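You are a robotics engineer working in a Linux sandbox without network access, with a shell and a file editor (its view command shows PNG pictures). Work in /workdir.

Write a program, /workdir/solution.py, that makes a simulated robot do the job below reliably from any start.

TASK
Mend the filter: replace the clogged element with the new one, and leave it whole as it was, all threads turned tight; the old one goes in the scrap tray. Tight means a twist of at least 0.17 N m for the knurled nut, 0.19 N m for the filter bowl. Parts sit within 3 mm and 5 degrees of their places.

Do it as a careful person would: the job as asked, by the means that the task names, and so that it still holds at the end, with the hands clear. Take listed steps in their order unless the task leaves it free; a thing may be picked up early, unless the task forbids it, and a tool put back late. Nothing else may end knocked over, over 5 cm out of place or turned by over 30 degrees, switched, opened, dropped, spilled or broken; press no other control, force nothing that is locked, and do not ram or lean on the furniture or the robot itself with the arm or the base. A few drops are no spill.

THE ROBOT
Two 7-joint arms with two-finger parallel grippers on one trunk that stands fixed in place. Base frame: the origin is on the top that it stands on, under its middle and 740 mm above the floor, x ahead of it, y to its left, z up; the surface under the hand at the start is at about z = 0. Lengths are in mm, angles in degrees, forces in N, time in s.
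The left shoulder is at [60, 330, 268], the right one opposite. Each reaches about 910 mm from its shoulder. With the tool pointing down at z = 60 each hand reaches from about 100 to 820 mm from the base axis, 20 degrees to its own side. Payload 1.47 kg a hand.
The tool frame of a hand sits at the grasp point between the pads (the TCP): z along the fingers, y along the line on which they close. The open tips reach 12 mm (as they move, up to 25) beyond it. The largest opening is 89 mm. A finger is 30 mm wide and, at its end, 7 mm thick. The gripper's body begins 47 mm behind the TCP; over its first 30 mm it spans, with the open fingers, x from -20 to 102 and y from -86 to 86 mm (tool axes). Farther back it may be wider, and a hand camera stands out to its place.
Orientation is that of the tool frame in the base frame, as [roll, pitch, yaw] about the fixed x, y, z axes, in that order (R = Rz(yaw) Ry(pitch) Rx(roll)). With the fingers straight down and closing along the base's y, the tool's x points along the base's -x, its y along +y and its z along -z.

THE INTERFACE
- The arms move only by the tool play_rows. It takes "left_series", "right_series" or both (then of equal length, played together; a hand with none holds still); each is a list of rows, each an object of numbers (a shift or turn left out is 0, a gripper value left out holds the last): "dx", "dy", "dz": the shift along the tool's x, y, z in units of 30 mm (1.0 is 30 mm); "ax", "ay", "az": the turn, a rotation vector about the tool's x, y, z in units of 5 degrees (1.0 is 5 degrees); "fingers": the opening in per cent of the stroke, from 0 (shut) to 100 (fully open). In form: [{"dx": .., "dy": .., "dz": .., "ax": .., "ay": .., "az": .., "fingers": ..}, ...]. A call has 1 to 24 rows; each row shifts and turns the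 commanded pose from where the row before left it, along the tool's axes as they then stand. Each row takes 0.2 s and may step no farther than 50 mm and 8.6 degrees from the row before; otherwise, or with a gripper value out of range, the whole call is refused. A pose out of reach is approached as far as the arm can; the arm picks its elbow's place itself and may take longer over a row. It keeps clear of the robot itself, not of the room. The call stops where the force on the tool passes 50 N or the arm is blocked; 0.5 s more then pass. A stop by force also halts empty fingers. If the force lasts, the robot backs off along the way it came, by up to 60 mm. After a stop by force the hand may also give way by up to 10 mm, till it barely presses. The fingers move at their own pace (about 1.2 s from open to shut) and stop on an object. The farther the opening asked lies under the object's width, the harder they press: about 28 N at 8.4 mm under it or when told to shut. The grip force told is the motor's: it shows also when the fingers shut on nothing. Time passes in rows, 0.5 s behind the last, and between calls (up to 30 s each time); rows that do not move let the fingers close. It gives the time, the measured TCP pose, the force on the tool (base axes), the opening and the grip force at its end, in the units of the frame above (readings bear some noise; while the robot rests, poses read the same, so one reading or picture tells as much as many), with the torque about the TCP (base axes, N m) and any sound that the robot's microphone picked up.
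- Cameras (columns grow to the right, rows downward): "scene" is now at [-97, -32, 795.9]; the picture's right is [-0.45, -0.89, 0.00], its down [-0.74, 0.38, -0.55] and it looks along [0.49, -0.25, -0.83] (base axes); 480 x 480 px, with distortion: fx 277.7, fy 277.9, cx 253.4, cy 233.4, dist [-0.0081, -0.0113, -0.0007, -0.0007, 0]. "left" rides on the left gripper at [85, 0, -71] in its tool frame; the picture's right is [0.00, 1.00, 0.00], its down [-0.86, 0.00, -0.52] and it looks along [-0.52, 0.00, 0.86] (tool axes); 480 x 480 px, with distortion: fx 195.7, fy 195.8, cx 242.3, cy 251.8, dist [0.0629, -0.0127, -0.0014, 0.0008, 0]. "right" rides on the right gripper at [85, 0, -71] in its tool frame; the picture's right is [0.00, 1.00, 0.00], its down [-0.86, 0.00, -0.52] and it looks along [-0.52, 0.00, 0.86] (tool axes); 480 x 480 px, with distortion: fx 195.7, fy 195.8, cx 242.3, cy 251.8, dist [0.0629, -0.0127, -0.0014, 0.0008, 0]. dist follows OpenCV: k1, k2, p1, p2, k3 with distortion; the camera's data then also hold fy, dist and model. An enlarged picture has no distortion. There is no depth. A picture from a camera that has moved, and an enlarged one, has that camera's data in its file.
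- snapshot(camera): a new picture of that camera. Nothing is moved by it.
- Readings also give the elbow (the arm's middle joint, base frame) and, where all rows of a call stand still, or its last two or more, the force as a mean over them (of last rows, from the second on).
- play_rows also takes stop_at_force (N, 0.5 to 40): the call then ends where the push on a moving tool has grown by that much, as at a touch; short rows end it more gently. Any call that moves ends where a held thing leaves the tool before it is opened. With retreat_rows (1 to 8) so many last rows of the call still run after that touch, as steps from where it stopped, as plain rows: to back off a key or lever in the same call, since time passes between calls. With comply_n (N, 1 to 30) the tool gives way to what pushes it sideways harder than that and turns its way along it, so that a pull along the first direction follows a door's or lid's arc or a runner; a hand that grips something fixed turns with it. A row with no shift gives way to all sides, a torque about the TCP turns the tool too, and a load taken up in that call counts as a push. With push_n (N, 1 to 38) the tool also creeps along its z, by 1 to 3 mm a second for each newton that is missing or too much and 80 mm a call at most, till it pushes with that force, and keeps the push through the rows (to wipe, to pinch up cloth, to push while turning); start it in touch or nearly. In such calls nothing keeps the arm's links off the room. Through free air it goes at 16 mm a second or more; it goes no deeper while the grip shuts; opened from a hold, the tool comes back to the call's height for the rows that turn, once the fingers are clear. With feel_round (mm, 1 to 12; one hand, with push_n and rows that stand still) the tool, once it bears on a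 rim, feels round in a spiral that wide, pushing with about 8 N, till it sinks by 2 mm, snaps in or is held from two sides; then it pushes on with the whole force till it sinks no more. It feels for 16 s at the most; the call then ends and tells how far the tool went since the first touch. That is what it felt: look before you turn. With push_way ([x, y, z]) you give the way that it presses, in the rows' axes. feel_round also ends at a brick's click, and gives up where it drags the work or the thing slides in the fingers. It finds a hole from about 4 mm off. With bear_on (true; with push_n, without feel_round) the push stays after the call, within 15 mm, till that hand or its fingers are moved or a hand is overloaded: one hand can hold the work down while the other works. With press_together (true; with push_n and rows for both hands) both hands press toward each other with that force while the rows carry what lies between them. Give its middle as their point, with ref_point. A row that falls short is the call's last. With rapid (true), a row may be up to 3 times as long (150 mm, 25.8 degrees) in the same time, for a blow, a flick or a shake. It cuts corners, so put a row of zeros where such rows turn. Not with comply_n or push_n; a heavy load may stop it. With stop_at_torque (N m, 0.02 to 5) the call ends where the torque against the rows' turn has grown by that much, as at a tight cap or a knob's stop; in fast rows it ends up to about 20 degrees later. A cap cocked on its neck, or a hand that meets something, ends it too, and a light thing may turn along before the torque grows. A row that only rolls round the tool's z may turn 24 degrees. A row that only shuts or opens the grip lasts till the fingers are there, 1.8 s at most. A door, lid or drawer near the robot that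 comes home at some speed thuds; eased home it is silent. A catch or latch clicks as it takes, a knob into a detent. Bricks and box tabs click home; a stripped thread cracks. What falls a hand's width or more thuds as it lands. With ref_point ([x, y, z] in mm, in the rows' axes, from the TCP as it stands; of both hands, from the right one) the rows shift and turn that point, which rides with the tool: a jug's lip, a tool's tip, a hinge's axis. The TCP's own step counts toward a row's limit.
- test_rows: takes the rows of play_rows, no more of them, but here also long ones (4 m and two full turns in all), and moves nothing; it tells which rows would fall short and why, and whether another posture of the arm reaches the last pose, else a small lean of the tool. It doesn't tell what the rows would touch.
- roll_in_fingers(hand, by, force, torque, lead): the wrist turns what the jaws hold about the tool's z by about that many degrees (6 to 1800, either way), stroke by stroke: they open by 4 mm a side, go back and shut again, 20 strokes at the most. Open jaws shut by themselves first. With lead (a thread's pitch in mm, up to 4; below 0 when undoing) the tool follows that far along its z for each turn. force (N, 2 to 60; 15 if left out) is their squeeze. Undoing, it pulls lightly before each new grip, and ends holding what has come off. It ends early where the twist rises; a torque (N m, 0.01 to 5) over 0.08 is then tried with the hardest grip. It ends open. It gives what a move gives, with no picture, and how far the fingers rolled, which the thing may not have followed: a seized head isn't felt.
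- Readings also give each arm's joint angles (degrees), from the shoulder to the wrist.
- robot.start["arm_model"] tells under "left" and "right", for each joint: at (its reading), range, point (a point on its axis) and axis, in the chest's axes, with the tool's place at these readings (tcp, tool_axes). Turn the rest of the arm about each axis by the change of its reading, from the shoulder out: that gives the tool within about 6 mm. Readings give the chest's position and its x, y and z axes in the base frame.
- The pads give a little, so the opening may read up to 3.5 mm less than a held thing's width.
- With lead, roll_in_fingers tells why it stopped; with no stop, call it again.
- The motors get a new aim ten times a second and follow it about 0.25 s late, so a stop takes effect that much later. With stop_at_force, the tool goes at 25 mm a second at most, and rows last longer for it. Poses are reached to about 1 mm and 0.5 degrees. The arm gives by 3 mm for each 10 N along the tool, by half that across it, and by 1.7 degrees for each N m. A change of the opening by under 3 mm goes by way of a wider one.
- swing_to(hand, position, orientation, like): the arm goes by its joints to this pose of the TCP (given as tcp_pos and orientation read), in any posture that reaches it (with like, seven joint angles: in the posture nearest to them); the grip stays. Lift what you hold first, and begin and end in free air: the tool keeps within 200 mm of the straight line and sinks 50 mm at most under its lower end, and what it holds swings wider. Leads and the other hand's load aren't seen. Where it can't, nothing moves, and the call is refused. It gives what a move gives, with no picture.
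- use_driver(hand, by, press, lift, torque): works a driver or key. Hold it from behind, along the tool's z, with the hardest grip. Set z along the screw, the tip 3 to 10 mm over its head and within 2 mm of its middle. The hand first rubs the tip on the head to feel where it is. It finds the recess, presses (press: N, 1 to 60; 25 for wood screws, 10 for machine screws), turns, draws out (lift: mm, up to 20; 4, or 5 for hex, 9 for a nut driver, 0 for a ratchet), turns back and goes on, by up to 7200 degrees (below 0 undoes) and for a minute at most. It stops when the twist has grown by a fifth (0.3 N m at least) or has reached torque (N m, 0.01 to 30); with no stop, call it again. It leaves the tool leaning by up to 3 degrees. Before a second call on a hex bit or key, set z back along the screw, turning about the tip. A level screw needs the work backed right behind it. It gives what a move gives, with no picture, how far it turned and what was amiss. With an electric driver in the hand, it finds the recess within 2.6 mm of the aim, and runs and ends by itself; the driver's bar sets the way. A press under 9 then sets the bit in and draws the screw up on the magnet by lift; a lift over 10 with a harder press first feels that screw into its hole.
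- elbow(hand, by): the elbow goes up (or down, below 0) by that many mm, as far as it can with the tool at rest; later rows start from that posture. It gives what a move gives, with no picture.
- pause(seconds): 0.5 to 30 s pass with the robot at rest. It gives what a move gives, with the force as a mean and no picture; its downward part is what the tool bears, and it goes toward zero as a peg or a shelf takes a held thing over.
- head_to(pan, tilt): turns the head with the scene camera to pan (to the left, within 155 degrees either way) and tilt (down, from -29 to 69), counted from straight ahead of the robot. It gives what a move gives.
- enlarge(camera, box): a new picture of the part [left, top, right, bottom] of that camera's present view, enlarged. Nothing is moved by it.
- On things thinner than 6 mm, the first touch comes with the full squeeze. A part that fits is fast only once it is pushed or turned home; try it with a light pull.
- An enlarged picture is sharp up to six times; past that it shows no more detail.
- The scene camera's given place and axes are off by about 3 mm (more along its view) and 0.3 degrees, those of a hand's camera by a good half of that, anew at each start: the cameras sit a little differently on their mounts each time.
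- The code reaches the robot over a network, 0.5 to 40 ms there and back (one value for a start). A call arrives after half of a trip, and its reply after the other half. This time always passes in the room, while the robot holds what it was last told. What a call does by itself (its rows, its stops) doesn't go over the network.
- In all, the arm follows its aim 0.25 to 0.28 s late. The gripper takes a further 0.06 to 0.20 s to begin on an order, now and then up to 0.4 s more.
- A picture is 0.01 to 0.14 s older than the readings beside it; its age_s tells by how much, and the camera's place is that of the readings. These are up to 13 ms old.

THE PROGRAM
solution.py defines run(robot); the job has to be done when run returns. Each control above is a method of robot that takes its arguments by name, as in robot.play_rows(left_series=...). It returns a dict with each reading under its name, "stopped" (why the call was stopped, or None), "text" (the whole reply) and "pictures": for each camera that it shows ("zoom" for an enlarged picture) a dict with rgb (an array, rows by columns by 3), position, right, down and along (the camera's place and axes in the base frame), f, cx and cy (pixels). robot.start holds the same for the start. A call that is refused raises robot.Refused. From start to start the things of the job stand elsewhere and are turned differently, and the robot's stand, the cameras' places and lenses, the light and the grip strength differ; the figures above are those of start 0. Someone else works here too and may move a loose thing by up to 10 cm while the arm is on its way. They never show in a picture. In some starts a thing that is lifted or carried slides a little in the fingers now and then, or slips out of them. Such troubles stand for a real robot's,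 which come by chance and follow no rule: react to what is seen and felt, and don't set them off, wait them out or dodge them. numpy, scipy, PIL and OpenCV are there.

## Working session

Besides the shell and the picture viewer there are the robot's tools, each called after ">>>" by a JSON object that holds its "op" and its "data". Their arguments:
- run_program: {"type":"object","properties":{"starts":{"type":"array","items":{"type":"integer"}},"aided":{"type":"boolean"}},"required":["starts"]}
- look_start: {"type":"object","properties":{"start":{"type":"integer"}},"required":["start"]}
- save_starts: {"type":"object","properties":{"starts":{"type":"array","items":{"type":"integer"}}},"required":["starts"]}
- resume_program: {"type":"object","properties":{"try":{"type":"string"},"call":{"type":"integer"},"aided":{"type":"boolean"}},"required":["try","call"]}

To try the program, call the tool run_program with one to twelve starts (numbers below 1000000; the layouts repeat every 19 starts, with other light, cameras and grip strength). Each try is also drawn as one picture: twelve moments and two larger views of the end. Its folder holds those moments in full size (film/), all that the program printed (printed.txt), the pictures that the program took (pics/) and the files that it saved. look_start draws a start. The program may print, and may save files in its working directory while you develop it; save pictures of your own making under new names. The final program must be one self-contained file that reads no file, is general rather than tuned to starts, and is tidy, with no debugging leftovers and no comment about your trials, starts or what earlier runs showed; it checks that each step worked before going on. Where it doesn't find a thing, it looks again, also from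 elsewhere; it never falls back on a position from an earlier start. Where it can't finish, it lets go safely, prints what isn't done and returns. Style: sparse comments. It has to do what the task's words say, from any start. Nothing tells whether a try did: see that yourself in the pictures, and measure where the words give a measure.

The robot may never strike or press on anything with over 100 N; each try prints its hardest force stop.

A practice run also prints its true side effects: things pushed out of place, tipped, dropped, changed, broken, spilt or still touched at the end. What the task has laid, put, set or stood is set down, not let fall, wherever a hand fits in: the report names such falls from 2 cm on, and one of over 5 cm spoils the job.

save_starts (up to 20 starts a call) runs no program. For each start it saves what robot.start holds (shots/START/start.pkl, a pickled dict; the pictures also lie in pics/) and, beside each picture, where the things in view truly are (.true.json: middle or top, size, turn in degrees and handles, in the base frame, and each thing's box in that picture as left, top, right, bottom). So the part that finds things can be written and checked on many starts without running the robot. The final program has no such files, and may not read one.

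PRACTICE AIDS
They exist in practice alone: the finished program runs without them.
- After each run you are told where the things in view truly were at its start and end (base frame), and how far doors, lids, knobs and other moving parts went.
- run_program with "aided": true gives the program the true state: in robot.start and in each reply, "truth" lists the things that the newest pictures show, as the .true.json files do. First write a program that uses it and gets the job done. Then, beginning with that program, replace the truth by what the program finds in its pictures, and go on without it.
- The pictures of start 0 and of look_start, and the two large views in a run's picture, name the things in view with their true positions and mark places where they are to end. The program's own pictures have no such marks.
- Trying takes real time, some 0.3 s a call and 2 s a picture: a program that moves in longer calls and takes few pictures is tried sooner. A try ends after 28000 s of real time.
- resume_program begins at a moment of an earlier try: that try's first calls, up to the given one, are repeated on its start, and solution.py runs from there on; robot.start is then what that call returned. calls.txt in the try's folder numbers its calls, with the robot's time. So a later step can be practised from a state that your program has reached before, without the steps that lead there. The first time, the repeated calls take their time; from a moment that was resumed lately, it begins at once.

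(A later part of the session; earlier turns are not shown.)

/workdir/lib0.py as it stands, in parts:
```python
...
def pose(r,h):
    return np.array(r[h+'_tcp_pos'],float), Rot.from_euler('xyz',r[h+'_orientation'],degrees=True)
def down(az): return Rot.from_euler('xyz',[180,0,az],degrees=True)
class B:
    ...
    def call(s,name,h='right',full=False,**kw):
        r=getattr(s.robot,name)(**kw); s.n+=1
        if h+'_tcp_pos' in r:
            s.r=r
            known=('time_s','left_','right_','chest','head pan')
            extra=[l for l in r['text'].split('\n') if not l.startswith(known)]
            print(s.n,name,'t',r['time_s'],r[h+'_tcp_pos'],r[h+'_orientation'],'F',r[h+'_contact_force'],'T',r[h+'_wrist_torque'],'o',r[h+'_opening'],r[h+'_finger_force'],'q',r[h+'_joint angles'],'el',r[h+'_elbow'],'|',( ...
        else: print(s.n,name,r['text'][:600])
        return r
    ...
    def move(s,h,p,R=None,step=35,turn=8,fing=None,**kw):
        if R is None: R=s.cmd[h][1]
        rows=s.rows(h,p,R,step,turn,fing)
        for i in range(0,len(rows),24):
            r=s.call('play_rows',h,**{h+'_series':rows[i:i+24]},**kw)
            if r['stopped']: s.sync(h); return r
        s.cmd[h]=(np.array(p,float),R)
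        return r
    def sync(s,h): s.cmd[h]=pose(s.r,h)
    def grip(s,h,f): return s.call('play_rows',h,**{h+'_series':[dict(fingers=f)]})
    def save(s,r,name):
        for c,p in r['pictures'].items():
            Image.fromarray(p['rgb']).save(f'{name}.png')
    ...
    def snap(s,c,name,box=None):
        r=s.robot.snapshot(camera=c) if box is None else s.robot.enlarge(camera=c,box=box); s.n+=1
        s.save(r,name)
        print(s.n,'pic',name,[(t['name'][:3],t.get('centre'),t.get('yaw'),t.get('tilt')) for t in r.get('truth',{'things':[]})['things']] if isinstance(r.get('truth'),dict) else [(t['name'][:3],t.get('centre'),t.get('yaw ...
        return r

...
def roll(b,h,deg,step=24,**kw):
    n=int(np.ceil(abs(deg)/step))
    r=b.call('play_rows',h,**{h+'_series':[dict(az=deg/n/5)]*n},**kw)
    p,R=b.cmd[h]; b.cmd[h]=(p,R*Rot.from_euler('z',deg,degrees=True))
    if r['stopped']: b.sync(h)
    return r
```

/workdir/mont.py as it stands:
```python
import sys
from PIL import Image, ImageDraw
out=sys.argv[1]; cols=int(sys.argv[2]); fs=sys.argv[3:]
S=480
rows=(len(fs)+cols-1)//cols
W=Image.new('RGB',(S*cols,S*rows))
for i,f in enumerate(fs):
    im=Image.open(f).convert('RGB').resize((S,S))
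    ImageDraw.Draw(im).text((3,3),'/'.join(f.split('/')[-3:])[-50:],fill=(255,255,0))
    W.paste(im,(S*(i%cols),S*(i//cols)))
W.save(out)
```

```bash
cd /workdir; cat $(ls -d runs/* | tail -1)/printed.txt | cut -c1-260
```

```text
1 play_rows t 2.0 [349.0, 200.5, 392.6] [-179.9, 0.0, 180.0] F [-0.5, 0.3, 1.0] T [-0.02, 0.03, -0.02] o 88.6 0.1 q [31.7, -29.7, -5.3, 117.3, -2.5, 92.2, -153.0] el [-24.2, 386.6, 547.7] |  []
like [ -8. -39.  25. 139.  16.  78. -16.]
2 swing_to t 5.9 [334.8, -204.7, 280.0] [179.9, 0.0, 23.9] F [0.1, 0.0, 0.1] T [0.01, -0.02, 0.02] o 88.8 0.0 q [-6.6, -39.0, 23.8, 139.1, 15.0, 77.7, -14.7] el [-80.5, -291.9, 523.6] |  []
3 play_rows t 8.4 [335.6, -204.2, 169.5] [179.8, 0.1, -50.2] F [-1.5, 0.1, -0.1] T [0.0, -0.01, 0.01] o 88.8 0.0 q [-22.4, -40.3, 44.2, 152.6, 30.5, 62.6, 49.1] el [-73.3, -234.1, 517.0] |  []
4 play_rows t 9.7 [335.5, -204.2, 105.1] [179.8, 0.1, -50.2] F [-0.5, 0.5, -0.1] T [0.01, -0.01, 0.04] o 71.0 0.0 q [-25.0, -31.9, 52.7, 158.1, 34.3, 48.3, 48.7] el [-37.0, -236.3, 534.0] |  []
5 pause t 11.2 [335.4, -204.3, 105.4] [179.9, 0.1, -50.2] F [0.3, 0.4, 0.1] T [0.03, 0.0, 0.03] o 71.0 0.1 q [-24.9, -32.0, 52.6, 158.2, 34.4, 48.3, 48.7] el [-38.8, -240.8, 533.5] |  []
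6 play_rows t 13.1 [335.0, -204.6, 105.4] [179.8, 0.1, -50.2] F [0.1, 0.9, 0.7] T [-0.03, 0.02, -0.03] o 55.3 26.8 q [-24.9, -32.1, 52.6, 158.2, 34.3, 48.4, 48.7] el [-38.8, -240.8, 533.5] |  []
7 play_rows t 13.8 [335.0, -204.6, 105.4] [179.8, 0.1, -47.5] F [-0.3, 0.3, -0.6] T [-0.05, -0.02, -0.33] o 55.3 27.0 q [-24.4, -31.7, 52.0, 158.2, 33.8, 48.2, 46.4] el [-39.4, -240.5, 532.2] |  []
8 play_rows t 14.6 [335.0, -204.6, 105.4] [179.8, 0.1, -44.7] F [-0.1, 1.4, 0.1] T [-0.03, -0.03, -0.37] o 55.3 27.3 q [-23.8, -31.4, 51.5, 158.3, 33.3, 48.0, 44.0] el [-40.7, -240.7, 534.4] |  []
9 play_rows t 15.3 [335.0, -204.6, 105.4] [179.7, 0.1, -41.7] F [-1.0, -0.6, 0.7] T [0.0, 0.02, -0.27] o 55.3 26.7 q [-23.2, -31.0, 50.9, 158.3, 32.7, 47.7, 41.5] el [-36.8, -246.8, 535.3] |  []
10 play_rows t 16.0 [335.0, -204.6, 105.4] [179.7, 0.1, -38.4] F [-0.8, -0.1, 3.1] T [-0.01, 0.02, -0.29] o 55.3 26.7 q [-22.6, -30.7, 50.2, 158.4, 32.1, 47.5, 38.7] el [-35.8, -246.5, 536.2] |  []
11 play_rows t 16.8 [334.9, -204.8, 105.4] [179.7, 0.1, -35.2] F [-2.7, -1.5, 3.3] T [0.0, -0.01, -0.21] o 55.3 26.8 q [-22.0, -30.3, 49.6, 158.4, 31.5, 47.2, 35.9] el [-34.7, -246.6, 540.3] |  []
12 play_rows t 17.5 [334.9, -204.8, 105.4] [179.7, 0.1, -32.1] F [-0.4, 0.3, 0.9] T [0.01, -0.01, -0.16] o 55.3 27.6 q [-21.3, -30.0, 48.9, 158.5, 31.0, 47.0, 33.3] el [-32.4, -247.9, 539.9] |  []
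13 play_rows t 18.2 [334.9, -204.9, 105.5] [179.7, 0.1, -29.4] F [-0.1, -0.3, 0.8] T [-0.03, 0.0, -0.16] o 55.3 27.1 q [-20.8, -29.8, 48.3, 158.6, 30.5, 46.8, 30.9] el [-34.6, -253.9, 543.0] |  []
14 play_rows t 19.0 [334.9, -204.9, 105.5] [179.8, 0.1, -26.3] F [1.5, 0.6, -0.2] T [-0.24, 0.11, -0.03] o 55.3 27.2 q [-20.1, -29.5, 47.7, 158.6, 30.0, 46.5, 28.2] el [-32.2, -256.0, 542.8] |  []
15 play_rows t 20.7 [334.8, -205.2, 106.2] [179.7, 0.1, 100.1] F [1.5, 0.1, 2.7] T [-0.11, 0.2, 0.01] o 55.3 27.3 q [3.0, -23.1, 23.2, 160.1, 13.1, 41.8, -85.5] el [-15.2, -314.2, 558.0] |  []
16 play_rows t 21.7 [334.8, -205.2, 106.2] [179.8, 0.1, 100.2] F [2.3, 1.5, -3.2] T [-0.06, 0.27, 0.03] o 55.3 26.9 q [3.0, -23.1, 23.1, 160.1, 13.1, 41.8, -85.5] el [-15.2, -314.2, 558.0] | stopped in row 2 (right hand): the force on the tool changed by as mu
17 play_rows t 22.4 [334.8, -205.2, 106.0] [179.7, 0.1, 100.2] F [2.6, 1.8, 0.4] T [0.01, 0.29, 0.05] o 55.3 27.8 q [3.0, -23.1, 23.2, 160.1, 13.1, 41.8, -85.5] el [-15.2, -314.2, 558.0] |  []
18 play_rows t 23.6 [334.9, -205.3, 105.9] [-179.8, -0.2, 100.1] F [0.5, 0.6, 0.2] T [0.0, 0.02, -0.03] o 66.5 0.1 q [3.0, -22.7, 22.9, 159.8, 13.3, 42.2, -85.8] el [-10.5, -311.5, 556.3] |  []
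19 play_rows t 25.5 [335.2, -204.9, 105.7] [-179.9, 0.1, -50.3] F [-0.4, 0.0, 0.2] T [0.01, 0.01, 0.0] o 66.5 0.0 q [-23.7, -31.7, 51.3, 158.5, 33.7, 47.8, 49.2] el [-41.8, -239.4, 534.3] |  []
20 play_rows t 27.3 [335.0, -205.1, 105.8] [-179.9, 0.0, -50.1] F [1.0, -0.1, -0.1] T [0.02, 0.01, -0.02] o 55.3 27.2 q [-23.6, -31.7, 51.2, 158.5, 33.6, 47.8, 49.1] el [-41.8, -239.4, 534.3] |  []
21 play_rows t 29.4 [334.8, -204.9, 106.7] [180.0, -0.1, 100.2] F [5.3, 1.8, 0.0] T [-0.01, 0.4, -0.04] o 55.3 26.7 q [4.0, -22.8, 21.9, 159.9, 12.7, 42.1, -85.3] el [-8.4, -313.7, 559.0] |  []
22 play_rows t 30.2 [334.9, -204.9, 106.6] [-179.9, -0.2, 100.3] F [4.4, 0.5, 0.3] T [-0.04, 0.31, -0.01] o 55.3 27.3 q [4.0, -22.8, 21.9, 159.9, 12.7, 42.1, -85.4] el [-8.4, -313.7, 559.0] | stopped in row 1 (right hand): the force on the tool changed by as m
23 play_rows t 30.9 [334.9, -204.9, 106.6] [-179.9, -0.2, 100.2] F [0.8, 1.3, 0.1] T [0.05, 0.17, 0.03] o 55.3 27.1 q [4.0, -22.7, 21.9, 159.8, 12.7, 42.2, -85.4] el [-8.3, -315.2, 555.6] |  []
24 play_rows t 32.5 [334.8, -204.9, 106.6] [-179.9, -0.2, 100.1] F [0.4, -0.6, -0.7] T [0.01, 0.0, 0.0] o 66.6 0.1 q [4.0, -22.8, 21.9, 159.9, 12.8, 42.1, -85.4] el [-9.9, -315.6, 555.1] |  []
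25 play_rows t 34.4 [335.2, -204.7, 105.8] [-180.0, 0.2, -50.1] F [0.8, -0.8, -0.4] T [0.01, 0.01, -0.02] o 66.6 0.1 q [-22.8, -30.9, 50.3, 158.5, 32.8, 47.5, 49.7] el [-36.0, -246.1, 537.3] |  []
26 play_rows t 36.0 [335.0, -204.9, 105.9] [-180.0, 0.2, -50.1] F [-0.5, -1.1, 0.0] T [0.01, 0.0, -0.04] o 55.1 27.7 q [-22.8, -30.9, 50.2, 158.5, 32.7, 47.5, 49.7] el [-37.4, -248.1, 537.2] |  []
27 play_rows t 38.0 [334.9, -205.3, 106.8] [179.9, 0.1, 100.1] F [1.6, -0.6, -1.0] T [-0.05, 0.14, -0.05] o 55.1 27.3 q [5.4, -22.7, 20.5, 160.0, 11.5, 41.9, -84.2] el [-9.5, -318.2, 555.8] |  []
28 play_rows t 38.9 [335.0, -205.2, 106.7] [180.0, 0.1, 100.1] F [-1.5, -1.2, 2.8] T [-0.03, -0.25, -0.02] o 55.1 27.3 q [5.4, -22.6, 20.5, 159.9, 11.5, 41.9, -84.2] el [-9.5, -318.2, 555.8] | stopped in row 2 (right hand): the force on the tool changed by as 
29 play_rows t 39.7 [335.0, -205.2, 106.7] [180.0, 0.1, 100.0] F [4.0, 0.3, -1.3] T [0.0, 0.25, -0.06] o 55.1 27.7 q [5.4, -22.6, 20.6, 159.9, 11.4, 42.0, -84.0] el [-9.5, -318.2, 555.8] |  []
30 play_rows t 41.2 [335.1, -205.1, 106.7] [180.0, 0.1, 100.0] F [0.8, 0.2, 0.1] T [0.01, -0.01, -0.03] o 66.6 0.1 q [5.4, -22.5, 20.6, 159.9, 11.5, 42.0, -84.1] el [-9.5, -317.0, 556.3] |  []
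31 play_rows t 43.2 [335.5, -204.9, 107.6] [179.9, -0.1, -50.3] F [-0.4, 0.2, 0.3] T [-0.01, 0.02, -0.01] o 66.6 0.2 q [-21.4, -30.6, 48.9, 158.4, 31.3, 47.4, 51.2] el [-36.5, -247.6, 538.7] |  []
32 play_rows t 45.0 [335.3, -205.1, 107.9] [179.8, -0.1, -50.1] F [0.0, 0.5, 0.0] T [0.03, 0.0, 0.01] o 55.6 26.6 q [-21.3, -30.6, 48.8, 158.4, 31.1, 47.5, 51.0] el [-36.5, -247.6, 538.7] |  []
33 play_rows t 46.9 [335.0, -205.0, 108.8] [179.9, 0.1, 100.3] F [-0.5, -0.8, 3.5] T [-0.03, 0.04, -0.03] o 55.6 26.7 q [6.9, -22.9, 18.9, 159.9, 10.7, 42.2, -83.8] el [-11.1, -319.1, 558.3] |  []
34 play_rows t 48.2 [334.9, -205.0, 108.8] [179.8, 0.1, 100.4] F [0.7, 0.7, -0.6] T [0.02, 0.02, 0.03] o 55.6 27.0 q [7.0, -22.9, 18.9, 160.0, 10.6, 42.2, -83.8] el [-11.1, -319.1, 558.3] | stopped in row 3 (right hand): the force on the tool changed by as muc
35 play_rows t 48.9 [334.9, -205.0, 108.8] [179.8, 0.1, 100.4] F [1.3, 0.4, 0.6] T [-0.04, -0.01, 0.05] o 55.6 27.1 q [7.0, -22.9, 18.9, 160.0, 10.7, 42.2, -83.8] el [-11.1, -319.1, 558.3] |  []
36 play_rows t 50.0 [334.9, -205.1, 108.7] [179.8, 0.1, 99.9] F [-0.7, -0.1, 0.7] T [0.0, 0.02, 0.0] o 66.5 0.0 q [6.9, -22.9, 19.0, 160.0, 10.7, 42.2, -83.4] el [-11.1, -319.1, 558.3] |  []
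37 play_rows t 52.0 [335.1, -205.2, 108.3] [-179.9, 0.2, -50.2] F [0.3, -0.8, 0.6] T [0.0, 0.03, -0.02] o 66.5 0.0 q [-18.9, -29.6, 46.1, 158.7, 29.5, 46.8, 52.2] el [-36.0, -257.4, 540.2] |  []
38 play_rows t 53.8 [335.1, -205.3, 108.4] [180.0, 0.2, -50.2] F [0.0, 0.0, 0.7] T [0.03, -0.03, -0.02] o 55.5 27.2 q [-18.9, -29.6, 46.0, 158.7, 29.4, 46.8, 52.3] el [-36.0, -257.4, 540.2] |  []
39 play_rows t 55.8 [335.0, -204.9, 109.2] [180.0, 0.1, 100.3] F [-0.6, -0.3, 1.9] T [-0.03, 0.0, -0.04] o 55.5 27.3 q [7.4, -22.8, 18.3, 159.8, 10.3, 42.4, -83.6] el [-10.4, -323.4, 557.7] |  []
40 play_rows t 57.0 [335.0, -204.9, 109.2] [180.0, 0.1, 100.1] F [-0.6, 0.8, 0.1] T [0.0, -0.01, -0.01] o 55.5 27.4 q [7.4, -22.8, 18.4, 159.8, 10.3, 42.4, -83.4] el [-9.7, -322.0, 558.8] | stopped in row 3 (right hand): the force on the tool changed by as muc
41 play_rows t 57.8 [335.0, -204.9, 109.2] [180.0, 0.1, 100.1] F [0.8, -0.4, 1.3] T [0.05, 0.0, 0.03] o 55.5 27.0 q [7.4, -22.8, 18.4, 159.8, 10.3, 42.4, -83.4] el [-9.7, -322.0, 558.8] |  []
42 play_rows t 58.9 [335.0, -205.0, 109.2] [180.0, 0.1, 100.1] F [0.9, -0.3, 0.2] T [-0.03, -0.01, 0.01] o 66.6 0.0 q [7.4, -22.8, 18.4, 159.8, 10.3, 42.4, -83.4] el [-9.7, -322.0, 558.8] |  []
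43 play_rows t 60.8 [335.3, -204.5, 109.6] [-179.9, 0.0, -50.3] F [0.7, 0.4, 0.5] T [-0.03, 0.02, 0.02] o 66.6 0.1 q [-18.5, -29.7, 45.7, 158.6, 29.2, 46.8, 52.7] el [-34.7, -256.2, 541.7] |  []
44 play_rows t 62.5 [334.9, -204.8, 109.8] [-180.0, 0.0, -50.2] F [-0.1, -0.6, 0.4] T [-0.02, -0.02, -0.01] o 55.1 26.7 q [-18.4, -29.8, 45.6, 158.6, 29.1, 47.0, 52.6] el [-36.4, -260.1, 543.5] |  []
45 play_rows t 64.4 [335.1, -205.1, 110.3] [-180.0, 0.0, 100.3] F [-1.3, -0.8, 3.2] T [0.0, 0.03, -0.01] o 55.1 26.8 q [7.7, -23.0, 17.8, 159.7, 10.1, 42.8, -83.5] el [-10.4, -321.3, 555.7] |  []
46 play_rows t 65.7 [335.0, -205.1, 110.3] [-180.0, 0.0, 100.2] F [1.4, 0.3, -0.7] T [-0.02, 0.03, 0.04] o 55.1 26.7 q [7.8, -23.0, 17.8, 159.7, 10.1, 42.8, -83.4] el [-10.4, -321.3, 555.7] | stopped in row 3 (right hand): the force on the tool changed by as m
47 play_rows t 66.4 [335.0, -205.1, 110.3] [-180.0, 0.0, 100.2] F [0.2, -0.6, -0.2] T [-0.03, 0.0, 0.03] o 55.1 27.2 q [7.8, -23.0, 17.8, 159.7, 10.1, 42.8, -83.4] el [-10.4, -321.3, 555.7] |  []
48 play_rows t 67.5 [335.0, -205.1, 110.3] [-180.0, 0.0, 100.2] F [0.2, 0.2, -0.1] T [0.05, 0.01, -0.02] o 66.4 0.1 q [7.8, -23.0, 17.8, 159.7, 10.1, 42.8, -83.4] el [-10.4, -321.3, 555.7] |  []
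49 play_rows t 69.5 [335.4, -204.8, 109.7] [179.8, 0.1, -50.3] F [0.3, 0.7, 0.5] T [0.0, 0.03, 0.0] o 66.4 0.1 q [-18.2, -29.1, 45.2, 158.4, 28.3, 46.9, 53.2] el [-33.0, -259.1, 540.7] |  []
50 play_rows t 71.1 [335.0, -205.1, 109.8] [179.7, 0.0, -50.1] F [0.8, 0.5, 0.5] T [-0.25, 0.15, 0.05] o 55.3 27.1 q [-18.1, -29.2, 45.2, 158.4, 28.2, 47.0, 53.1] el [-33.1, -257.7, 544.2] |  []
51 play_rows t 73.0 [335.0, -204.8, 110.5] [179.8, 0.1, 100.0] F [-3.0, -1.5, 2.4] T [0.01, -0.45, 0.03] o 55.3 27.3 q [8.6, -23.0, 17.1, 159.9, 9.6, 42.4, -82.7] el [-10.9, -325.1, 558.7] |  []
52 play_rows t 74.1 [335.0, -204.8, 110.5] [179.7, 0.1, 99.9] F [-0.7, -0.3, 0.6] T [0.06, -0.11, -0.04] o 55.3 27.0 q [8.6, -23.1, 17.1, 159.9, 9.7, 42.4, -82.6] el [-10.9, -325.1, 558.7] | stopped in row 3 (right hand): the force on the tool changed by as mu
53 play_rows t 74.8 [335.0, -204.9, 110.5] [179.7, 0.0, 99.9] F [0.4, 0.7, 1.0] T [-0.02, 0.0, 0.06] o 55.3 27.6 q [8.6, -23.1, 17.1, 160.0, 9.7, 42.4, -82.6] el [-10.9, -325.1, 558.7] |  []
54 play_rows t 76.3 [334.9, -205.0, 110.4] [179.9, -0.1, 99.9] F [0.0, 0.3, 1.0] T [-0.02, 0.0, -0.02] o 66.2 0.1 q [8.6, -23.0, 16.9, 159.9, 9.8, 42.5, -82.8] el [-10.9, -325.1, 558.7] |  []
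55 play_rows t 78.2 [335.9, -204.9, 110.6] [-179.8, 0.1, -50.2] F [0.6, -0.4, 0.0] T [0.02, 0.01, -0.03] o 66.2 0.1 q [-17.4, -29.4, 44.4, 158.6, 28.3, 46.8, 53.1] el [-32.0, -258.9, 542.2] |  []
56 play_rows t 80.1 [335.2, -205.1, 110.9] [180.0, 0.1, -50.1] F [0.0, 0.1, 0.5] T [0.02, -0.03, 0.0] o 55.2 26.6 q [-17.4, -29.4, 44.3, 158.6, 28.1, 47.0, 53.1] el [-32.0, -258.9, 542.2] |  []
57 play_rows t 82.0 [335.2, -205.0, 111.2] [179.9, 0.0, 99.9] F [0.4, 0.3, -0.7] T [0.0, 0.02, 0.01] o 55.2 27.4 q [10.3, -22.9, 15.2, 159.8, 8.6, 42.6, -81.9] el [-10.6, -325.5, 556.2] |  []
58 play_rows t 83.1 [334.8, -205.0, 115.5] [179.8, 0.1, 99.9] F [-0.5, -0.1, -1.0] T [0.03, 0.01, 0.0] o 55.2 27.0 q [10.3, -23.7, 15.1, 159.5, 8.6, 43.6, -81.9] el [-13.2, -329.1, 556.0] |  []
59 pic off [('new', [438.0, -54.0, 25.0], 176.0, 0), ('blu', [335.0, -205.0, 89.0], -90.0, 0), ('knu', [335.0, -205.0, 101.0], -90.0, 0), ('fil', [335.0, -205.0, 88.0], 30.0, 0), ('clo', [335.0, -205.0, 59.0], -90.0, 0)]
```

```bash
cd /workdir; python3 - <<'E'
s=open('lib0.py').read()
a=s.index("            print(s.n,name,'t'"); e=s.index("\n",a)
s=s[:a]+"""            if s.verbose or r['stopped'] and 'as much as was asked' not in r['stopped'] or any('sound' in x or 'leant' in x for x in extra): print(s.n,name[:5],*r[h+'_tcp_pos'],'/',*r[h+'_orientation'],'F',*r[h+'_contact_force'],'T',*r[h+'_wrist_torque'],'o',r[h+'_opening'],r[h+'_finger_force'],'|',(r['stopped'] or '')[:70],*[e[:200] for e in extra if 'allow a turn' not in e and not e.startswith('stopped')])"""+s[e:]
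s=s.replace("s.n=0","s.n=0; s.verbose=True")
open('lib0.py','w').write(s)
E
cat > exp.py <<'E'
def run(robot):
    b=B(robot); h='right'
    F=np.array([335,-205.])
    b.cmd[h]=(np.array([*F,115.8]),down(100))
    b.move(h,[*F,200],step=15)
    b.snap(h,'lifted')
    b.move(h,[300,-80,200],down(20))
    b.move(h,[300,-80,80])
    b.move(h,[300,-80,65],step=2,stop_at_force=4)
    b.snap(h,'bowl_down')
    b.grip(h,100)
    b.move(h,[300,-80,170])
    b.snap(h,'bowl_left',[182,190,302,310])
    b.move(h,[*F,170],down(-50))
    b.snap(h,'nut_z',[182,190,302,310])
    z=120.5
    b.move(h,[*F,z],step=20,fing=45)
    b.call('pause',seconds=1)
    b.grip(h,0)
    b.snap(h,'nut_grip')
    for i in range(5): roll(b,h,-4)
    roll(b,h,-130)
    for i in range(25):
        r=b.move(h,[*F,z+5],step=2.5,stop_at_force=6)
        if not r['stopped']: break
        z=r['right_tcp_pos'][2]
        b.verbose=False
        b.move(h,[*F,z])
        b.grip(h,42)
        roll(b,h,150)
        b.grip(h,0)
        roll(b,h,-150)
        b.verbose=True
    b.snap(h,'off')
E
cat lib0.py exp.py > solution.py
```

```text
(no output)
```

>>> {"op": "resume_program", "data": {"try": "runs/007_start0", "call": 58, "aided": true}}

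```text
start 0: the program ran to its end; ended at 224 s after 107 calls; force stops 0; side effects: filter nut is still touched; picture: runs/008_start0/film.png
truly, at the start (base frame, mm): new element middle [438.0, -54.0, 25.0], turned 176.0 degrees; blue end disc middle [335.0, -205.0, 89.0], turned -90.0 degrees; knurled nut middle [335.0, -205.0, 101.0], turned -90.0 degrees; filter bowl middle [335.0, -205.0, 77.0], turned -90.0 degrees; clogged element middle [335.0, -205.0, 59.0], turned -90.0 degrees; scrap tray top [325.0, -395.0, 4.0], turned -90.0 degrees; scrap tray middle [325.0, -395.0, 15.0], turned -90.0 degrees; leaflet middle [596.0, -171.0, 133.0], turned -88.0 degrees; yellow plug middle [367.0, 199.0, 6.0], turned -180.0 degrees
truly, at the end (base frame, mm): new element middle [438.0, -54.0, 25.0], turned 176.0 degrees; blue end disc middle [335.0, -205.0, 89.0], turned -90.0 degrees; knurled nut middle [334.0, -202.0, 112.0], turned -6.0 degrees; filter bowl middle [300.0, -80.0, 43.0], turned -50.0 degrees; clogged element middle [335.0, -205.0, 59.0], turned -90.0 degrees; scrap tray top [325.0, -395.0, 4.0], turned -90.0 degrees; scrap tray middle [325.0, -395.0, 15.0], turned -90.0 degrees; leaflet middle [596.0, -171.0, 133.0], turned -88.0 degrees; yellow plug middle [367.0, 199.0, 6.0], turned -180.0 degrees; purple plug middle [296.0, 251.0, 7.0], turned -180.0 degrees; blue plug middle [331.0, 299.0, 7.0], turned -180.0 degrees; red plug middle [262.0, 281.0, 6.0], turned 180.0 degrees; green plug middle [227.0, 221.0, 6.0], turned 180.0 degrees
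ce on the tool changed by as muc
28 play_ 334.9 -204.6 122.7 / -180.0 -0.6 99.9 F 1.6 2.2 0.1 T 0.03 0.02 0.02 o 24.4 27.9 | stopped in row 2 (right hand): the force on the tool changed by as muc
34 play_ 334.7 -203.9 123.8 / 179.9 -0.6 100.0 F 0.7 3.1 0.3 T 0.04 0.02 -0.04 o 24.1 28.0 | stopped in row 2 (right hand): the force on the tool changed by as muc
40 play_ 334.8 -203.8 124.4 / 179.9 -0.7 100.1 F 0.9 -0.2 -0.6 T 0.01 0.0 -0.01 o 24.2 27.9 | stopped in row 3 (right hand): the force on the tool changed by as muc
46 play_ 335.2 -205.7 125.3 / 180.0 -0.6 100.4 F -0.1 -0.2 -0.4 T 0.03 0.01 0.02 o 24.0 28.3 | stopped in row 2 (right hand): the force on the tool changed by as muc
52 play_ 335.2 -205.9 125.7 / -179.9 -0.4 100.3 F 0.4 -5.3 0.1 T -0.08 0.03 0.01 o 24.1 28.1 | stopped in row 3 (right hand): the force on the tool changed by as muc
58 play_ 335.3 -206.6 125.9 / -179.8 -0.1 99.8 F -1.4 -0.7 -0.4 T 0.01 0.03 0.01 o 24.1 28.0 | stopped in row 2 (right hand): the force on the tool changed by as muc
64 play_ 335.0 -204.5 126.1 / 180.0 -0.1 99.7 F 0.5 -0.3 -0.5 T 0.02 -0.01 0.02 o 23.9 28.2 | stopped in row 2 (right hand): the force on the tool changed by as muc
70 play_ 335.1 -204.7 126.3 / 180.0 -0.2 100.3 F -0.1 0.2 0.4 T -0.01 -0.01 0.04 o 23.8 27.5 | stopped in row 2 (right hand): the force on the tool changed by as muc
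76 play_ 335.0 -204.2 126.9 / 180.0 -0.5 99.8 F -1.5 5.7 -0.1 T 0.04 0.03 0.01 o 23.7 27.9 | stopped in row 2 (right hand): the force on the tool changed by as muc
82 play_ 334.9 -204.2 127.5 / -179.9 -0.7 99.8 F -1.8 3.4 -0.5 T -0.01 -0.06 0.0 o 24.2 27.7 | stopped in row 2 (right hand): the force on the tool changed by as muc
88 play_ 334.8 -203.0 128.5 / -179.9 -0.6 99.7 F 0.1 -1.1 -0.3 T -0.03 0.0 0.02 o 24.1 28.2 | stopped in row 2 (right hand): the force on the tool changed by as muc
94 play_ 335.2 -205.5 128.9 / -179.6 -0.6 99.7 F 0.3 0.4 -0.9 T -0.03 -0.05 0.05 o 24.0 28.0 | stopped in row 2 (right hand): the force on the tool changed by as muc
100 play_ 335.1 -205.5 128.9 / -179.8 -0.5 100.0 F -0.9 -0.5 -1.0 T 0.0 0.0 0.04 o 24.0 27.6 | stopped in row 2 (right hand): the force on the tool changed by as muc
106 play_ 334.5 -203.9 133.8 / 179.9 -0.6 99.6 F -0.1 -0.4 0.1 T -0.01 -0.01 -0.02 o 24.0 28.1 | 
107 pic off [('new', [438.0, -54.0, 25.0], 176.0, 0), ('blu', [335.0, -205.0, 89.0], -90.0, 0), ('knu', [334.0, -202.0, 111.0], -6.0, 1), ('fil', [300.0, -80.0, 43.0], -50.0, 0), ('clo', [335.0, -205.0, 59.0], -90.0, 0)]
```

```bash
cd /workdir; cd $(ls -d runs/* | tail -1); cat printed.txt | grep -v ' pic '| cut -c1-130 | head -30;  python3 ../../mont.py ../../pics/m.png 3 lifted.png bowl_down.png bowl_left.png nut_z.png nut_grip.png off.png
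```

```text
1 play_ 334.9 -205.2 200.4 / 180.0 0.1 99.8 F -0.4 0.5 -0.6 T 0.05 0.01 -0.03 o 55.1 27.5 | 
3 play_ 300.2 -79.9 199.2 / 179.9 0.1 19.9 F 0.1 0.0 0.1 T -0.02 -0.01 0.02 o 55.1 27.4 | 
4 play_ 300.4 -80.2 78.6 / 179.9 0.1 20.0 F 0.1 0.4 0.7 T 0.01 -0.01 -0.01 o 55.1 26.9 | 
5 play_ 300.5 -79.5 71.3 / 179.9 0.1 20.1 F 0.0 -0.6 0.7 T 0.04 0.0 -0.01 o 55.1 27.1 | stopped in row 7 (right hand): the force o
7 play_ 300.5 -79.5 71.3 / 179.9 0.1 20.1 F -0.4 -0.1 -0.4 T 0.0 -0.01 -0.03 o 88.6 0.0 | 
8 play_ 299.9 -80.2 171.4 / 180.0 -0.2 20.1 F 1.2 -0.1 0.2 T -0.02 -0.02 0.01 o 88.6 0.2 | 
10 play_ 335.1 -205.5 170.5 / 179.9 0.3 -50.1 F -1.0 0.3 0.4 T 0.01 -0.02 -0.01 o 88.6 0.1 | 
12 play_ 334.0 -205.4 121.0 / 180.0 0.2 -50.0 F -0.5 -0.1 0.0 T -0.02 0.02 -0.01 o 40.1 0.2 | 
13 pause 334.1 -205.4 121.3 / -179.9 0.2 -50.0 F 0.3 -0.7 0.0 T -0.01 -0.02 0.02 o 40.1 0.1 | 
14 play_ 334.8 -205.1 121.8 / -179.8 0.1 -50.0 F 1.5 2.1 -1.0 T 0.06 -0.05 0.0 o 24.6 28.0 | 
16 play_ 335.2 -205.6 121.7 / -179.6 0.2 -46.3 F 0.8 0.2 3.0 T -0.03 0.02 -0.2 o 24.6 28.1 | 
17 play_ 335.5 -205.5 121.6 / -179.8 0.1 -42.4 F 1.3 2.1 1.5 T 0.04 0.02 -0.23 o 24.1 27.8 | 
18 play_ 335.5 -205.5 121.7 / -179.7 -0.1 -38.4 F 2.6 0.7 1.6 T -0.04 0.01 -0.23 o 24.1 27.4 | 
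19 play_ 335.5 -205.5 121.7 / -179.6 -0.2 -34.8 F 3.9 1.6 1.8 T -0.08 -0.02 -0.25 o 24.5 28.3 | 
20 play_ 335.5 -205.4 121.6 / -179.7 -0.1 -30.4 F 3.4 1.1 0.5 T 0.12 -0.04 -0.16 o 24.5 27.6 | 
21 play_ 335.1 -204.6 121.9 / 179.9 -0.3 99.9 F -0.2 2.3 2.1 T 0.02 0.03 0.0 o 24.5 27.9 | 
22 play_ 335.1 -204.6 121.9 / 179.9 -0.3 99.9 F 1.0 3.4 -0.1 T 0.12 0.0 -0.01 o 24.5 28.1 | stopped in row 2 (right hand): the for
28 play_ 334.9 -204.6 122.7 / -180.0 -0.6 99.9 F 1.6 2.2 0.1 T 0.03 0.02 0.02 o 24.4 27.9 | stopped in row 2 (right hand): the for
34 play_ 334.7 -203.9 123.8 / 179.9 -0.6 100.0 F 0.7 3.1 0.3 T 0.04 0.02 -0.04 o 24.1 28.0 | stopped in row 2 (right hand): the fo
40 play_ 334.8 -203.8 124.4 / 179.9 -0.7 100.1 F 0.9 -0.2 -0.6 T 0.01 0.0 -0.01 o 24.2 27.9 | stopped in row 3 (right hand): the f
46 play_ 335.2 -205.7 125.3 / 180.0 -0.6 100.4 F -0.1 -0.2 -0.4 T 0.03 0.01 0.02 o 24.0 28.3 | stopped in row 2 (right hand): the 
52 play_ 335.2 -205.9 125.7 / -179.9 -0.4 100.3 F 0.4 -5.3 0.1 T -0.08 0.03 0.01 o 24.1 28.1 | stopped in row 3 (right hand): the 
58 play_ 335.3 -206.6 125.9 / -179.8 -0.1 99.8 F -1.4 -0.7 -0.4 T 0.01 0.03 0.01 o 24.1 28.0 | stopped in row 2 (right hand): the 
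64 play_ 335.0 -204.5 126.1 / 180.0 -0.1 99.7 F 0.5 -0.3 -0.5 T 0.02 -0.01 0.02 o 23.9 28.2 | stopped in row 2 (right hand): the f
70 play_ 335.1 -204.7 126.3 / 180.0 -0.2 100.3 F -0.1 0.2 0.4 T -0.01 -0.01 0.04 o 23.8 27.5 | stopped in row 2 (right hand): the 
76 play_ 335.0 -204.2 126.9 / 180.0 -0.5 99.8 F -1.5 5.7 -0.1 T 0.04 0.03 0.01 o 23.7 27.9 | stopped in row 2 (right hand): the fo
82 play_ 334.9 -204.2 127.5 / -179.9 -0.7 99.8 F -1.8 3.4 -0.5 T -0.01 -0.06 0.0 o 24.2 27.7 | stopped in row 2 (right hand): the 
88 play_ 334.8 -203.0 128.5 / -179.9 -0.6 99.7 F 0.1 -1.1 -0.3 T -0.03 0.0 0.02 o 24.1 28.2 | stopped in row 2 (right hand): the f
94 play_ 335.2 -205.5 128.9 / -179.6 -0.6 99.7 F 0.3 0.4 -0.9 T -0.03 -0.05 0.05 o 24.0 28.0 | stopped in row 2 (right hand): the 
100 play_ 335.1 -205.5 128.9 / -179.8 -0.5 100.0 F -0.9 -0.5 -1.0 T 0.0 0.0 0.04 o 24.0 27.6 | stopped in row 2 (right hand): the 
```

View /workdir/pics/m.png

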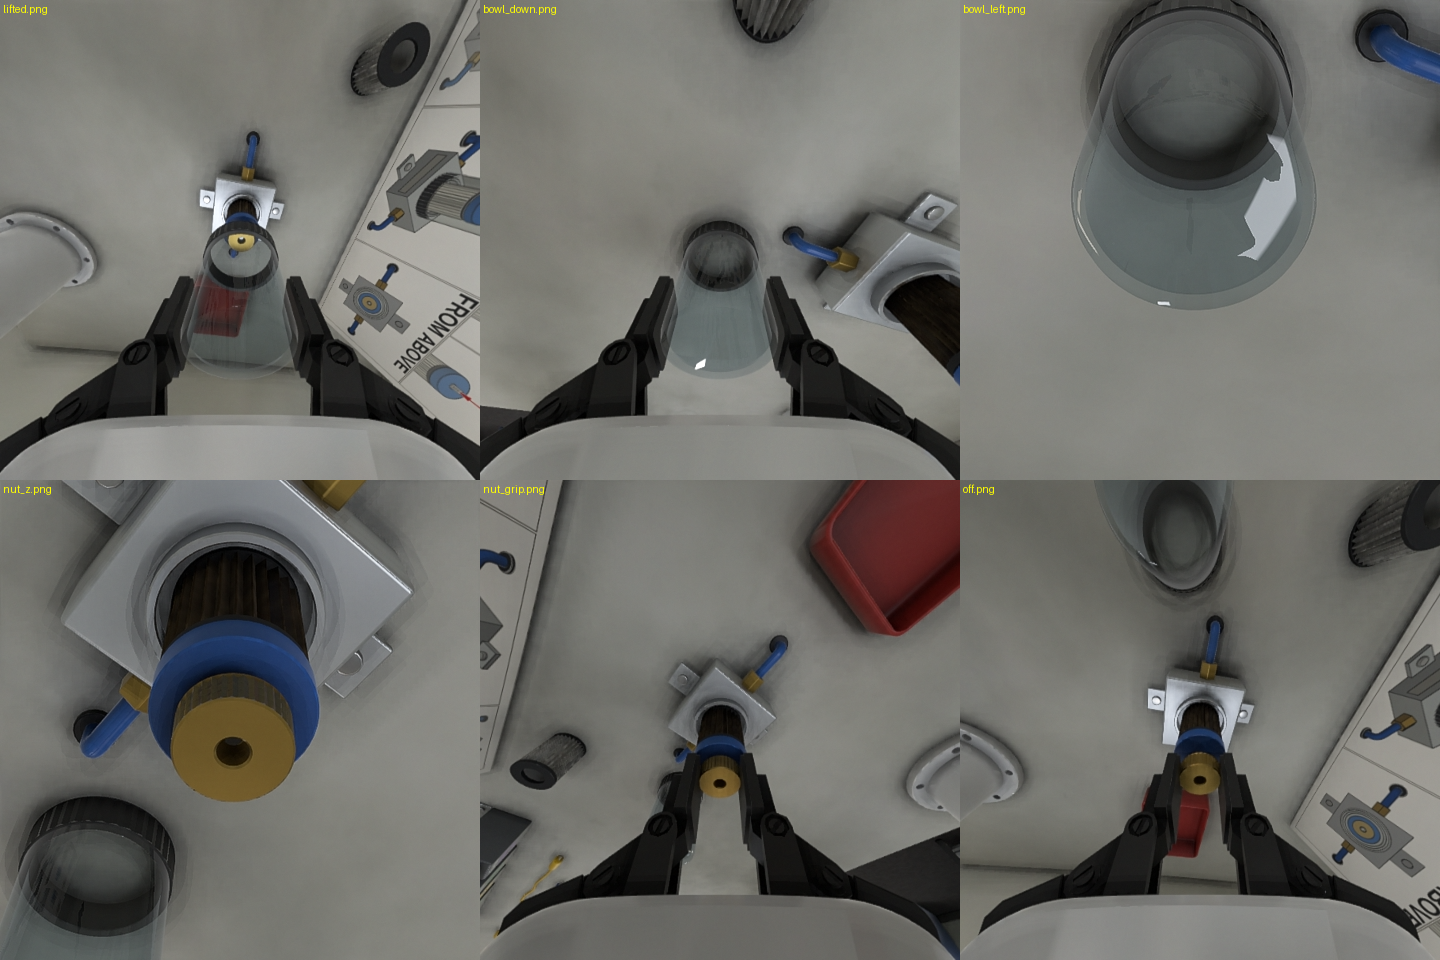

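```bash
cd /workdir; python3 - <<'E'
s=open('lib0.py').read()
s=s.replace("""            if r['stopped']: s.sync(h); return r
""","""            if r['stopped']:
                if "row's line" in r['stopped']:
                    p0=s.cmd[h][0]; d=np.array(p,float)-p0; d/=np.linalg.norm(d)
                    s.cmd[h]=(p0+d*((pose(r,h)[0]-p0)@d),R)
                else: s.sync(h)
                return r
""")
s+='''
def settle(b,h,p,R=None,tol=0.25,n=5):
    p=np.array(p,float); R=b.cmd[h][1] if R is None else R
    b.move(h,p,R)
    for i in range(n):
        pm,Rm=pose(b.r,h); e=p-pm; er=R*Rm.inv()
        if np.linalg.norm(e[:2])<tol and er.magnitude()<np.radians(0.25): break
        b.move(h,p+e,er*R); b.cmd[h]=(p,R)
'''
open('lib0.py','w').write(s)
E
cat > exp.py <<'E'
def run(robot):
    b=B(robot); h='right'
    F=np.array([335,-205.])
    b.move(h,b.cmd[h][0]+[0,0,20],step=10)
    settle(b,h,[*F,155],down(20))
    b.snap(h,'nut_held',[182,230,302,350])
    b.verbose=False
    b.move(h,[240,-150,155],down(20))
    b.move(h,[240,-150,40])
    b.verbose=True
    b.move(h,[240,-150,20],step=2,stop_at_force=4)
    b.verbose=False
    b.grip(h,60)
    b.move(h,[240,-150,90])
    b.snap(h,'nut_left',[182,190,302,310])
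    b.move(h,[240,-150,160])
    b.verbose=True
    settle(b,h,[*F,160],down(20))
    b.snap(h,'disc_z',[182,190,302,310])
    settle(b,h,[*F,109.5])
    b.grip(h,0)
    b.move(h,[*F,150],step=10)
    b.snap(h,'disc_held',[182,230,302,350])
    b.verbose=False
    b.move(h,[230,-60,150])
    b.move(h,[230,-60,40])
    b.verbose=True
    b.move(h,[230,-60,20],step=2,stop_at_force=4)
    b.verbose=False
    b.grip(h,70)
    b.move(h,[230,-60,90])
    b.snap(h,'disc_left',[182,190,302,310])
    b.move(h,[230,-60,160])
    b.move(h,[*F,160])
    b.snap(h,'el_z',[182,190,302,310])
    b.verbose=True
    settle(b,h,[*F,82])
    b.grip(h,0)
    b.move(h,[*F,170],step=10)
    b.snap(h,'el_held',[182,190,302,310])
    b.move(h,[325,-395,170],down(0))
    b.move(h,[325,-395,65])
    b.move(h,[325,-395,45],step=2,stop_at_force=4)
    b.grip(h,70)
    b.verbose=False
    b.move(h,[325,-395,170])
    b.snap(h,'el_left')
    b.move(h,[*F,160])
    b.snap(h,'rod_z',[182,170,302,290])
    b.move(h,[*F+[40,0],120])
    b.snap(h,'rod_z2',[162,180,322,340])
E
cat lib0.py exp.py > solution.py; tail -3 runs/008_start0/calls.txt
```

```text
163 223.1 s play_rows
164 224.0 s play_rows
165 224.0 s snapshot
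```

>>> {"op": "resume_program", "data": {"try": "runs/008_start0", "call": 164, "aided": true}}

```text
start 0: the program ran to its end; ended at 278 s after 54 calls; force stops 0; side effects: none; picture: runs/009_start0/film.png
truly, at the start (base frame, mm): new element middle [438.0, -54.0, 25.0], turned 176.0 degrees; blue end disc middle [335.0, -205.0, 89.0], turned -90.0 degrees; knurled nut middle [335.0, -205.0, 101.0], turned -90.0 degrees; filter bowl middle [335.0, -205.0, 77.0], turned -90.0 degrees; clogged element middle [335.0, -205.0, 59.0], turned -90.0 degrees; scrap tray top [325.0, -395.0, 4.0], turned -90.0 degrees; scrap tray middle [325.0, -395.0, 15.0], turned -90.0 degrees; leaflet middle [596.0, -171.0, 133.0], turned -88.0 degrees; yellow plug middle [367.0, 199.0, 6.0], turned -180.0 degrees
truly, at the end (base frame, mm): new element middle [438.0, -54.0, 25.0], turned 176.0 degrees; blue end disc middle [229.0, -61.0, 5.0], turned -89.0 degrees; knurled nut middle [240.0, -151.0, 8.0], turned -85.0 degrees; filter bowl middle [300.0, -79.0, 43.0], turned -50.0 degrees; clogged element middle [327.0, -395.0, 29.0], turned -109.0 degrees; scrap tray top [325.0, -395.0, 4.0], turned -90.0 degrees; leaflet middle [596.0, -171.0, 133.0], turned -88.0 degrees; scrap tray middle [325.0, -395.0, 15.0], turned -90.0 degrees; yellow plug middle [367.0, 199.0, 6.0], turned -180.0 degrees; purple plug middle [296.0, 251.0, 7.0], turned -180.0 degrees; blue plug middle [331.0, 299.0, 7.0], turned -180.0 degrees; red plug middle [262.0, 281.0, 6.0], turned 180.0 degrees; green plug middle [227.0, 221.0, 6.0], turned 180.0 degrees
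y as muc
32 pic disc_left [('new', [438.0, -54.0, 25.0], 176.0, 0), ('blu', [229.0, -61.0, 5.0], -89.0, 0), ('knu', [240.0, -151.0, 8.0], -85.0, 0), ('fil', [300.0, -79.0, 43.0], -50.0, 0), ('clo', [335.0, -206.0, 59.0], -90.0, 0)]
35 pic el_z [('new', [438.0, -54.0, 25.0], 176.0, 0), ('blu', [229.0, -61.0, 5.0], -89.0, 0), ('knu', [240.0, -151.0, 8.0], -85.0, 0), ('fil', [300.0, -79.0, 43.0], -50.0, 0), ('clo', [335.0, -206.0, 59.0], -90.0, 0)]
36 play_ 335.5 -204.6 82.4 / 179.8 0.0 20.3 F -0.6 0.2 0.3 T -0.01 -0.01 0.05 o 62.2 0.0 | 
37 play_ 335.0 -205.7 82.3 / 179.8 -0.1 19.8 F 0.2 0.1 0.2 T 0.01 -0.01 0.0 o 62.2 0.0 | 
38 play_ 335.4 -204.7 82.2 / -179.8 0.3 20.3 F 0.2 -0.4 0.1 T 0.02 -0.03 -0.03 o 62.2 0.0 | 
39 play_ 334.9 -205.4 82.3 / 179.8 -0.1 19.8 F 0.0 -0.2 0.8 T 0.0 0.04 0.0 o 62.2 0.1 | 
40 play_ 335.2 -204.9 81.1 / -179.9 -0.4 19.8 F 0.0 0.3 0.8 T -0.01 0.0 -0.02 o 62.2 0.0 | 
41 play_ 334.2 -205.2 81.9 / -179.8 0.2 20.3 F 0.0 -0.7 -0.1 T 0.04 0.03 0.0 o 62.2 0.1 | 
42 play_ 334.1 -205.2 82.0 / -179.8 0.3 20.3 F 1.0 -0.4 -0.4 T -0.01 0.0 0.0 o 35.0 28.1 | 
43 play_ 335.2 -204.8 171.3 / -179.8 0.2 20.3 F -0.3 0.6 -0.1 T 0.0 0.02 0.02 o 35.0 27.6 | 
44 pic el_held [('new', [438.0, -54.0, 25.0], 176.0, 0), ('blu', [229.0, -61.0, 5.0], -89.0, 0), ('knu', [240.0, -151.0, 8.0], -85.0, 0), ('fil', [300.0, -79.0, 43.0], -50.0, 0), ('clo', [336.0, -204.0, 148.0], -89.0, 0)]
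45 play_ 325.7 -396.9 169.4 / 179.9 0.5 0.1 F -0.2 0.1 0.6 T -0.01 0.01 0.02 o 35.0 28.1 | 
46 play_ 325.7 -394.3 66.1 / 179.9 0.3 0.2 F 0.4 0.4 0.4 T 0.01 0.05 0.02 o 35.0 27.7 | 
47 play_ 325.8 -395.4 52.2 / 179.9 0.3 0.2 F 0.1 -0.9 1.3 T -0.01 -0.02 -0.01 o 35.0 27.8 | stopped in row 9 (right hand): the force on the tool changed by as muc
48 play_ 325.8 -395.4 52.2 / 179.9 0.3 0.2 F -1.4 -0.4 0.6 T 0.0 0.01 0.01 o 62.6 0.0 | 
50 pic el_left [('new', [438.0, -54.0, 25.0], 176.0, 0), ('blu', [229.0, -61.0, 5.0], -89.0, 0), ('knu', [240.0, -151.0, 8.0], -85.0, 0), ('fil', [300.0, -79.0, 43.0], -50.0, 0), ('clo', [327.0, -395.0, 29.0], -109.0, 0)]
52 pic rod_z [('new', [438.0, -54.0, 25.0], 176.0, 0), ('blu', [229.0, -61.0, 5.0], -89.0, 0), ('knu', [240.0, -151.0, 8.0], -85.0, 0), ('fil', [300.0, -79.0, 43.0], -50.0, 0), ('clo', [327.0, -395.0, 29.0], -109.0, 0)]
54 pic rod_z2 [('new', [438.0, -54.0, 25.0], 176.0, 0), ('blu', [229.0, -61.0, 5.0], -89.0, 0), ('knu', [240.0, -151.0, 8.0], -85.0, 0), ('fil', [300.0, -79.0, 43.0], -50.0, 0), ('clo', [327.0, -395.0, 29.0], -109.0, 0)]
```

```bash
cd /workdir; cd $(ls -d runs/* | tail -1); cat printed.txt | grep -v ' pic '| cut -c1-110 | head -18;  python3 ../../mont.py ../../pics/m.png 4 nut_held.png nut_left.png disc_z.png disc_held.png disc_left.png el_z.png rod_z.png rod_z2.png
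```

```text
1 play_ 334.2 -205.3 154.4 / 179.7 -0.4 99.7 F -0.6 0.4 -0.2 T 0.05 -0.01 -0.03 o 23.9 28.3 | 
2 play_ 335.2 -204.9 155.1 / 179.9 -0.1 20.0 F -0.1 0.2 -0.2 T 0.02 0.01 0.01 o 23.9 27.9 | 
6 play_ 239.9 -150.8 30.8 / 180.0 0.0 20.1 F -0.8 0.4 0.2 T 0.02 -0.02 0.04 o 23.9 27.8 | stopped in row 7 (ri
11 play_ 335.4 -205.2 159.7 / -179.8 0.1 20.1 F 0.0 -0.5 0.6 T -0.01 -0.03 -0.05 o 53.3 0.1 | 
12 play_ 334.3 -205.8 160.7 / -180.0 -0.1 20.1 F -0.7 -0.1 0.2 T 0.03 0.02 -0.01 o 53.3 0.1 | 
13 play_ 335.0 -204.7 159.9 / -180.0 0.0 20.1 F -0.3 0.4 0.2 T -0.02 0.02 -0.02 o 53.3 0.1 | 
14 play_ 335.0 -204.7 159.9 / 180.0 0.0 19.6 F 0.2 -0.3 1.0 T 0.0 -0.01 0.0 o 53.3 0.1 | 
15 play_ 335.5 -205.9 160.0 / -180.0 0.0 20.1 F -0.1 -0.7 -0.4 T 0.0 0.0 0.01 o 53.3 0.0 | 
16 play_ 335.0 -204.5 159.7 / -180.0 0.0 20.1 F -0.6 0.6 0.4 T 0.01 0.01 0.0 o 53.3 0.1 | 
18 play_ 334.0 -204.9 109.3 / -180.0 0.1 20.1 F 0.5 0.5 -0.5 T -0.01 0.02 0.0 o 53.3 0.0 | 
19 play_ 335.7 -204.8 109.2 / -180.0 0.0 20.1 F -0.1 -0.7 0.8 T 0.03 0.03 0.0 o 53.3 0.2 | 
20 play_ 334.8 -204.5 109.3 / -180.0 0.0 20.1 F -0.1 0.5 0.2 T -0.02 0.0 0.01 o 53.3 0.1 | 
21 play_ 334.8 -204.5 109.2 / 179.8 -0.2 19.7 F -0.6 -0.2 -0.6 T -0.03 0.01 0.01 o 53.3 0.0 | 
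22 play_ 334.8 -205.2 109.6 / -179.8 0.2 19.8 F 0.2 0.6 -0.3 T -0.04 0.02 0.03 o 53.3 0.0 | 
23 play_ 335.8 -205.7 109.8 / 179.8 -0.2 20.3 F 0.5 0.5 -0.2 T 0.01 0.0 -0.02 o 53.3 0.1 | 
24 play_ 336.2 -204.8 109.9 / 179.8 -0.1 20.3 F -0.2 -0.2 0.8 T 0.02 0.01 0.02 o 36.2 28.0 | 
25 play_ 335.3 -205.7 150.8 / 179.8 -0.2 20.3 F 0.0 -0.1 -0.4 T 0.01 0.0 0.0 o 36.2 28.3 | 
29 play_ 229.8 -60.8 25.7 / 179.8 -0.2 20.3 F -0.9 1.0 0.2 T 0.03 0.02 -0.02 o 36.2 27.6 | stopped in row 9 (r
```

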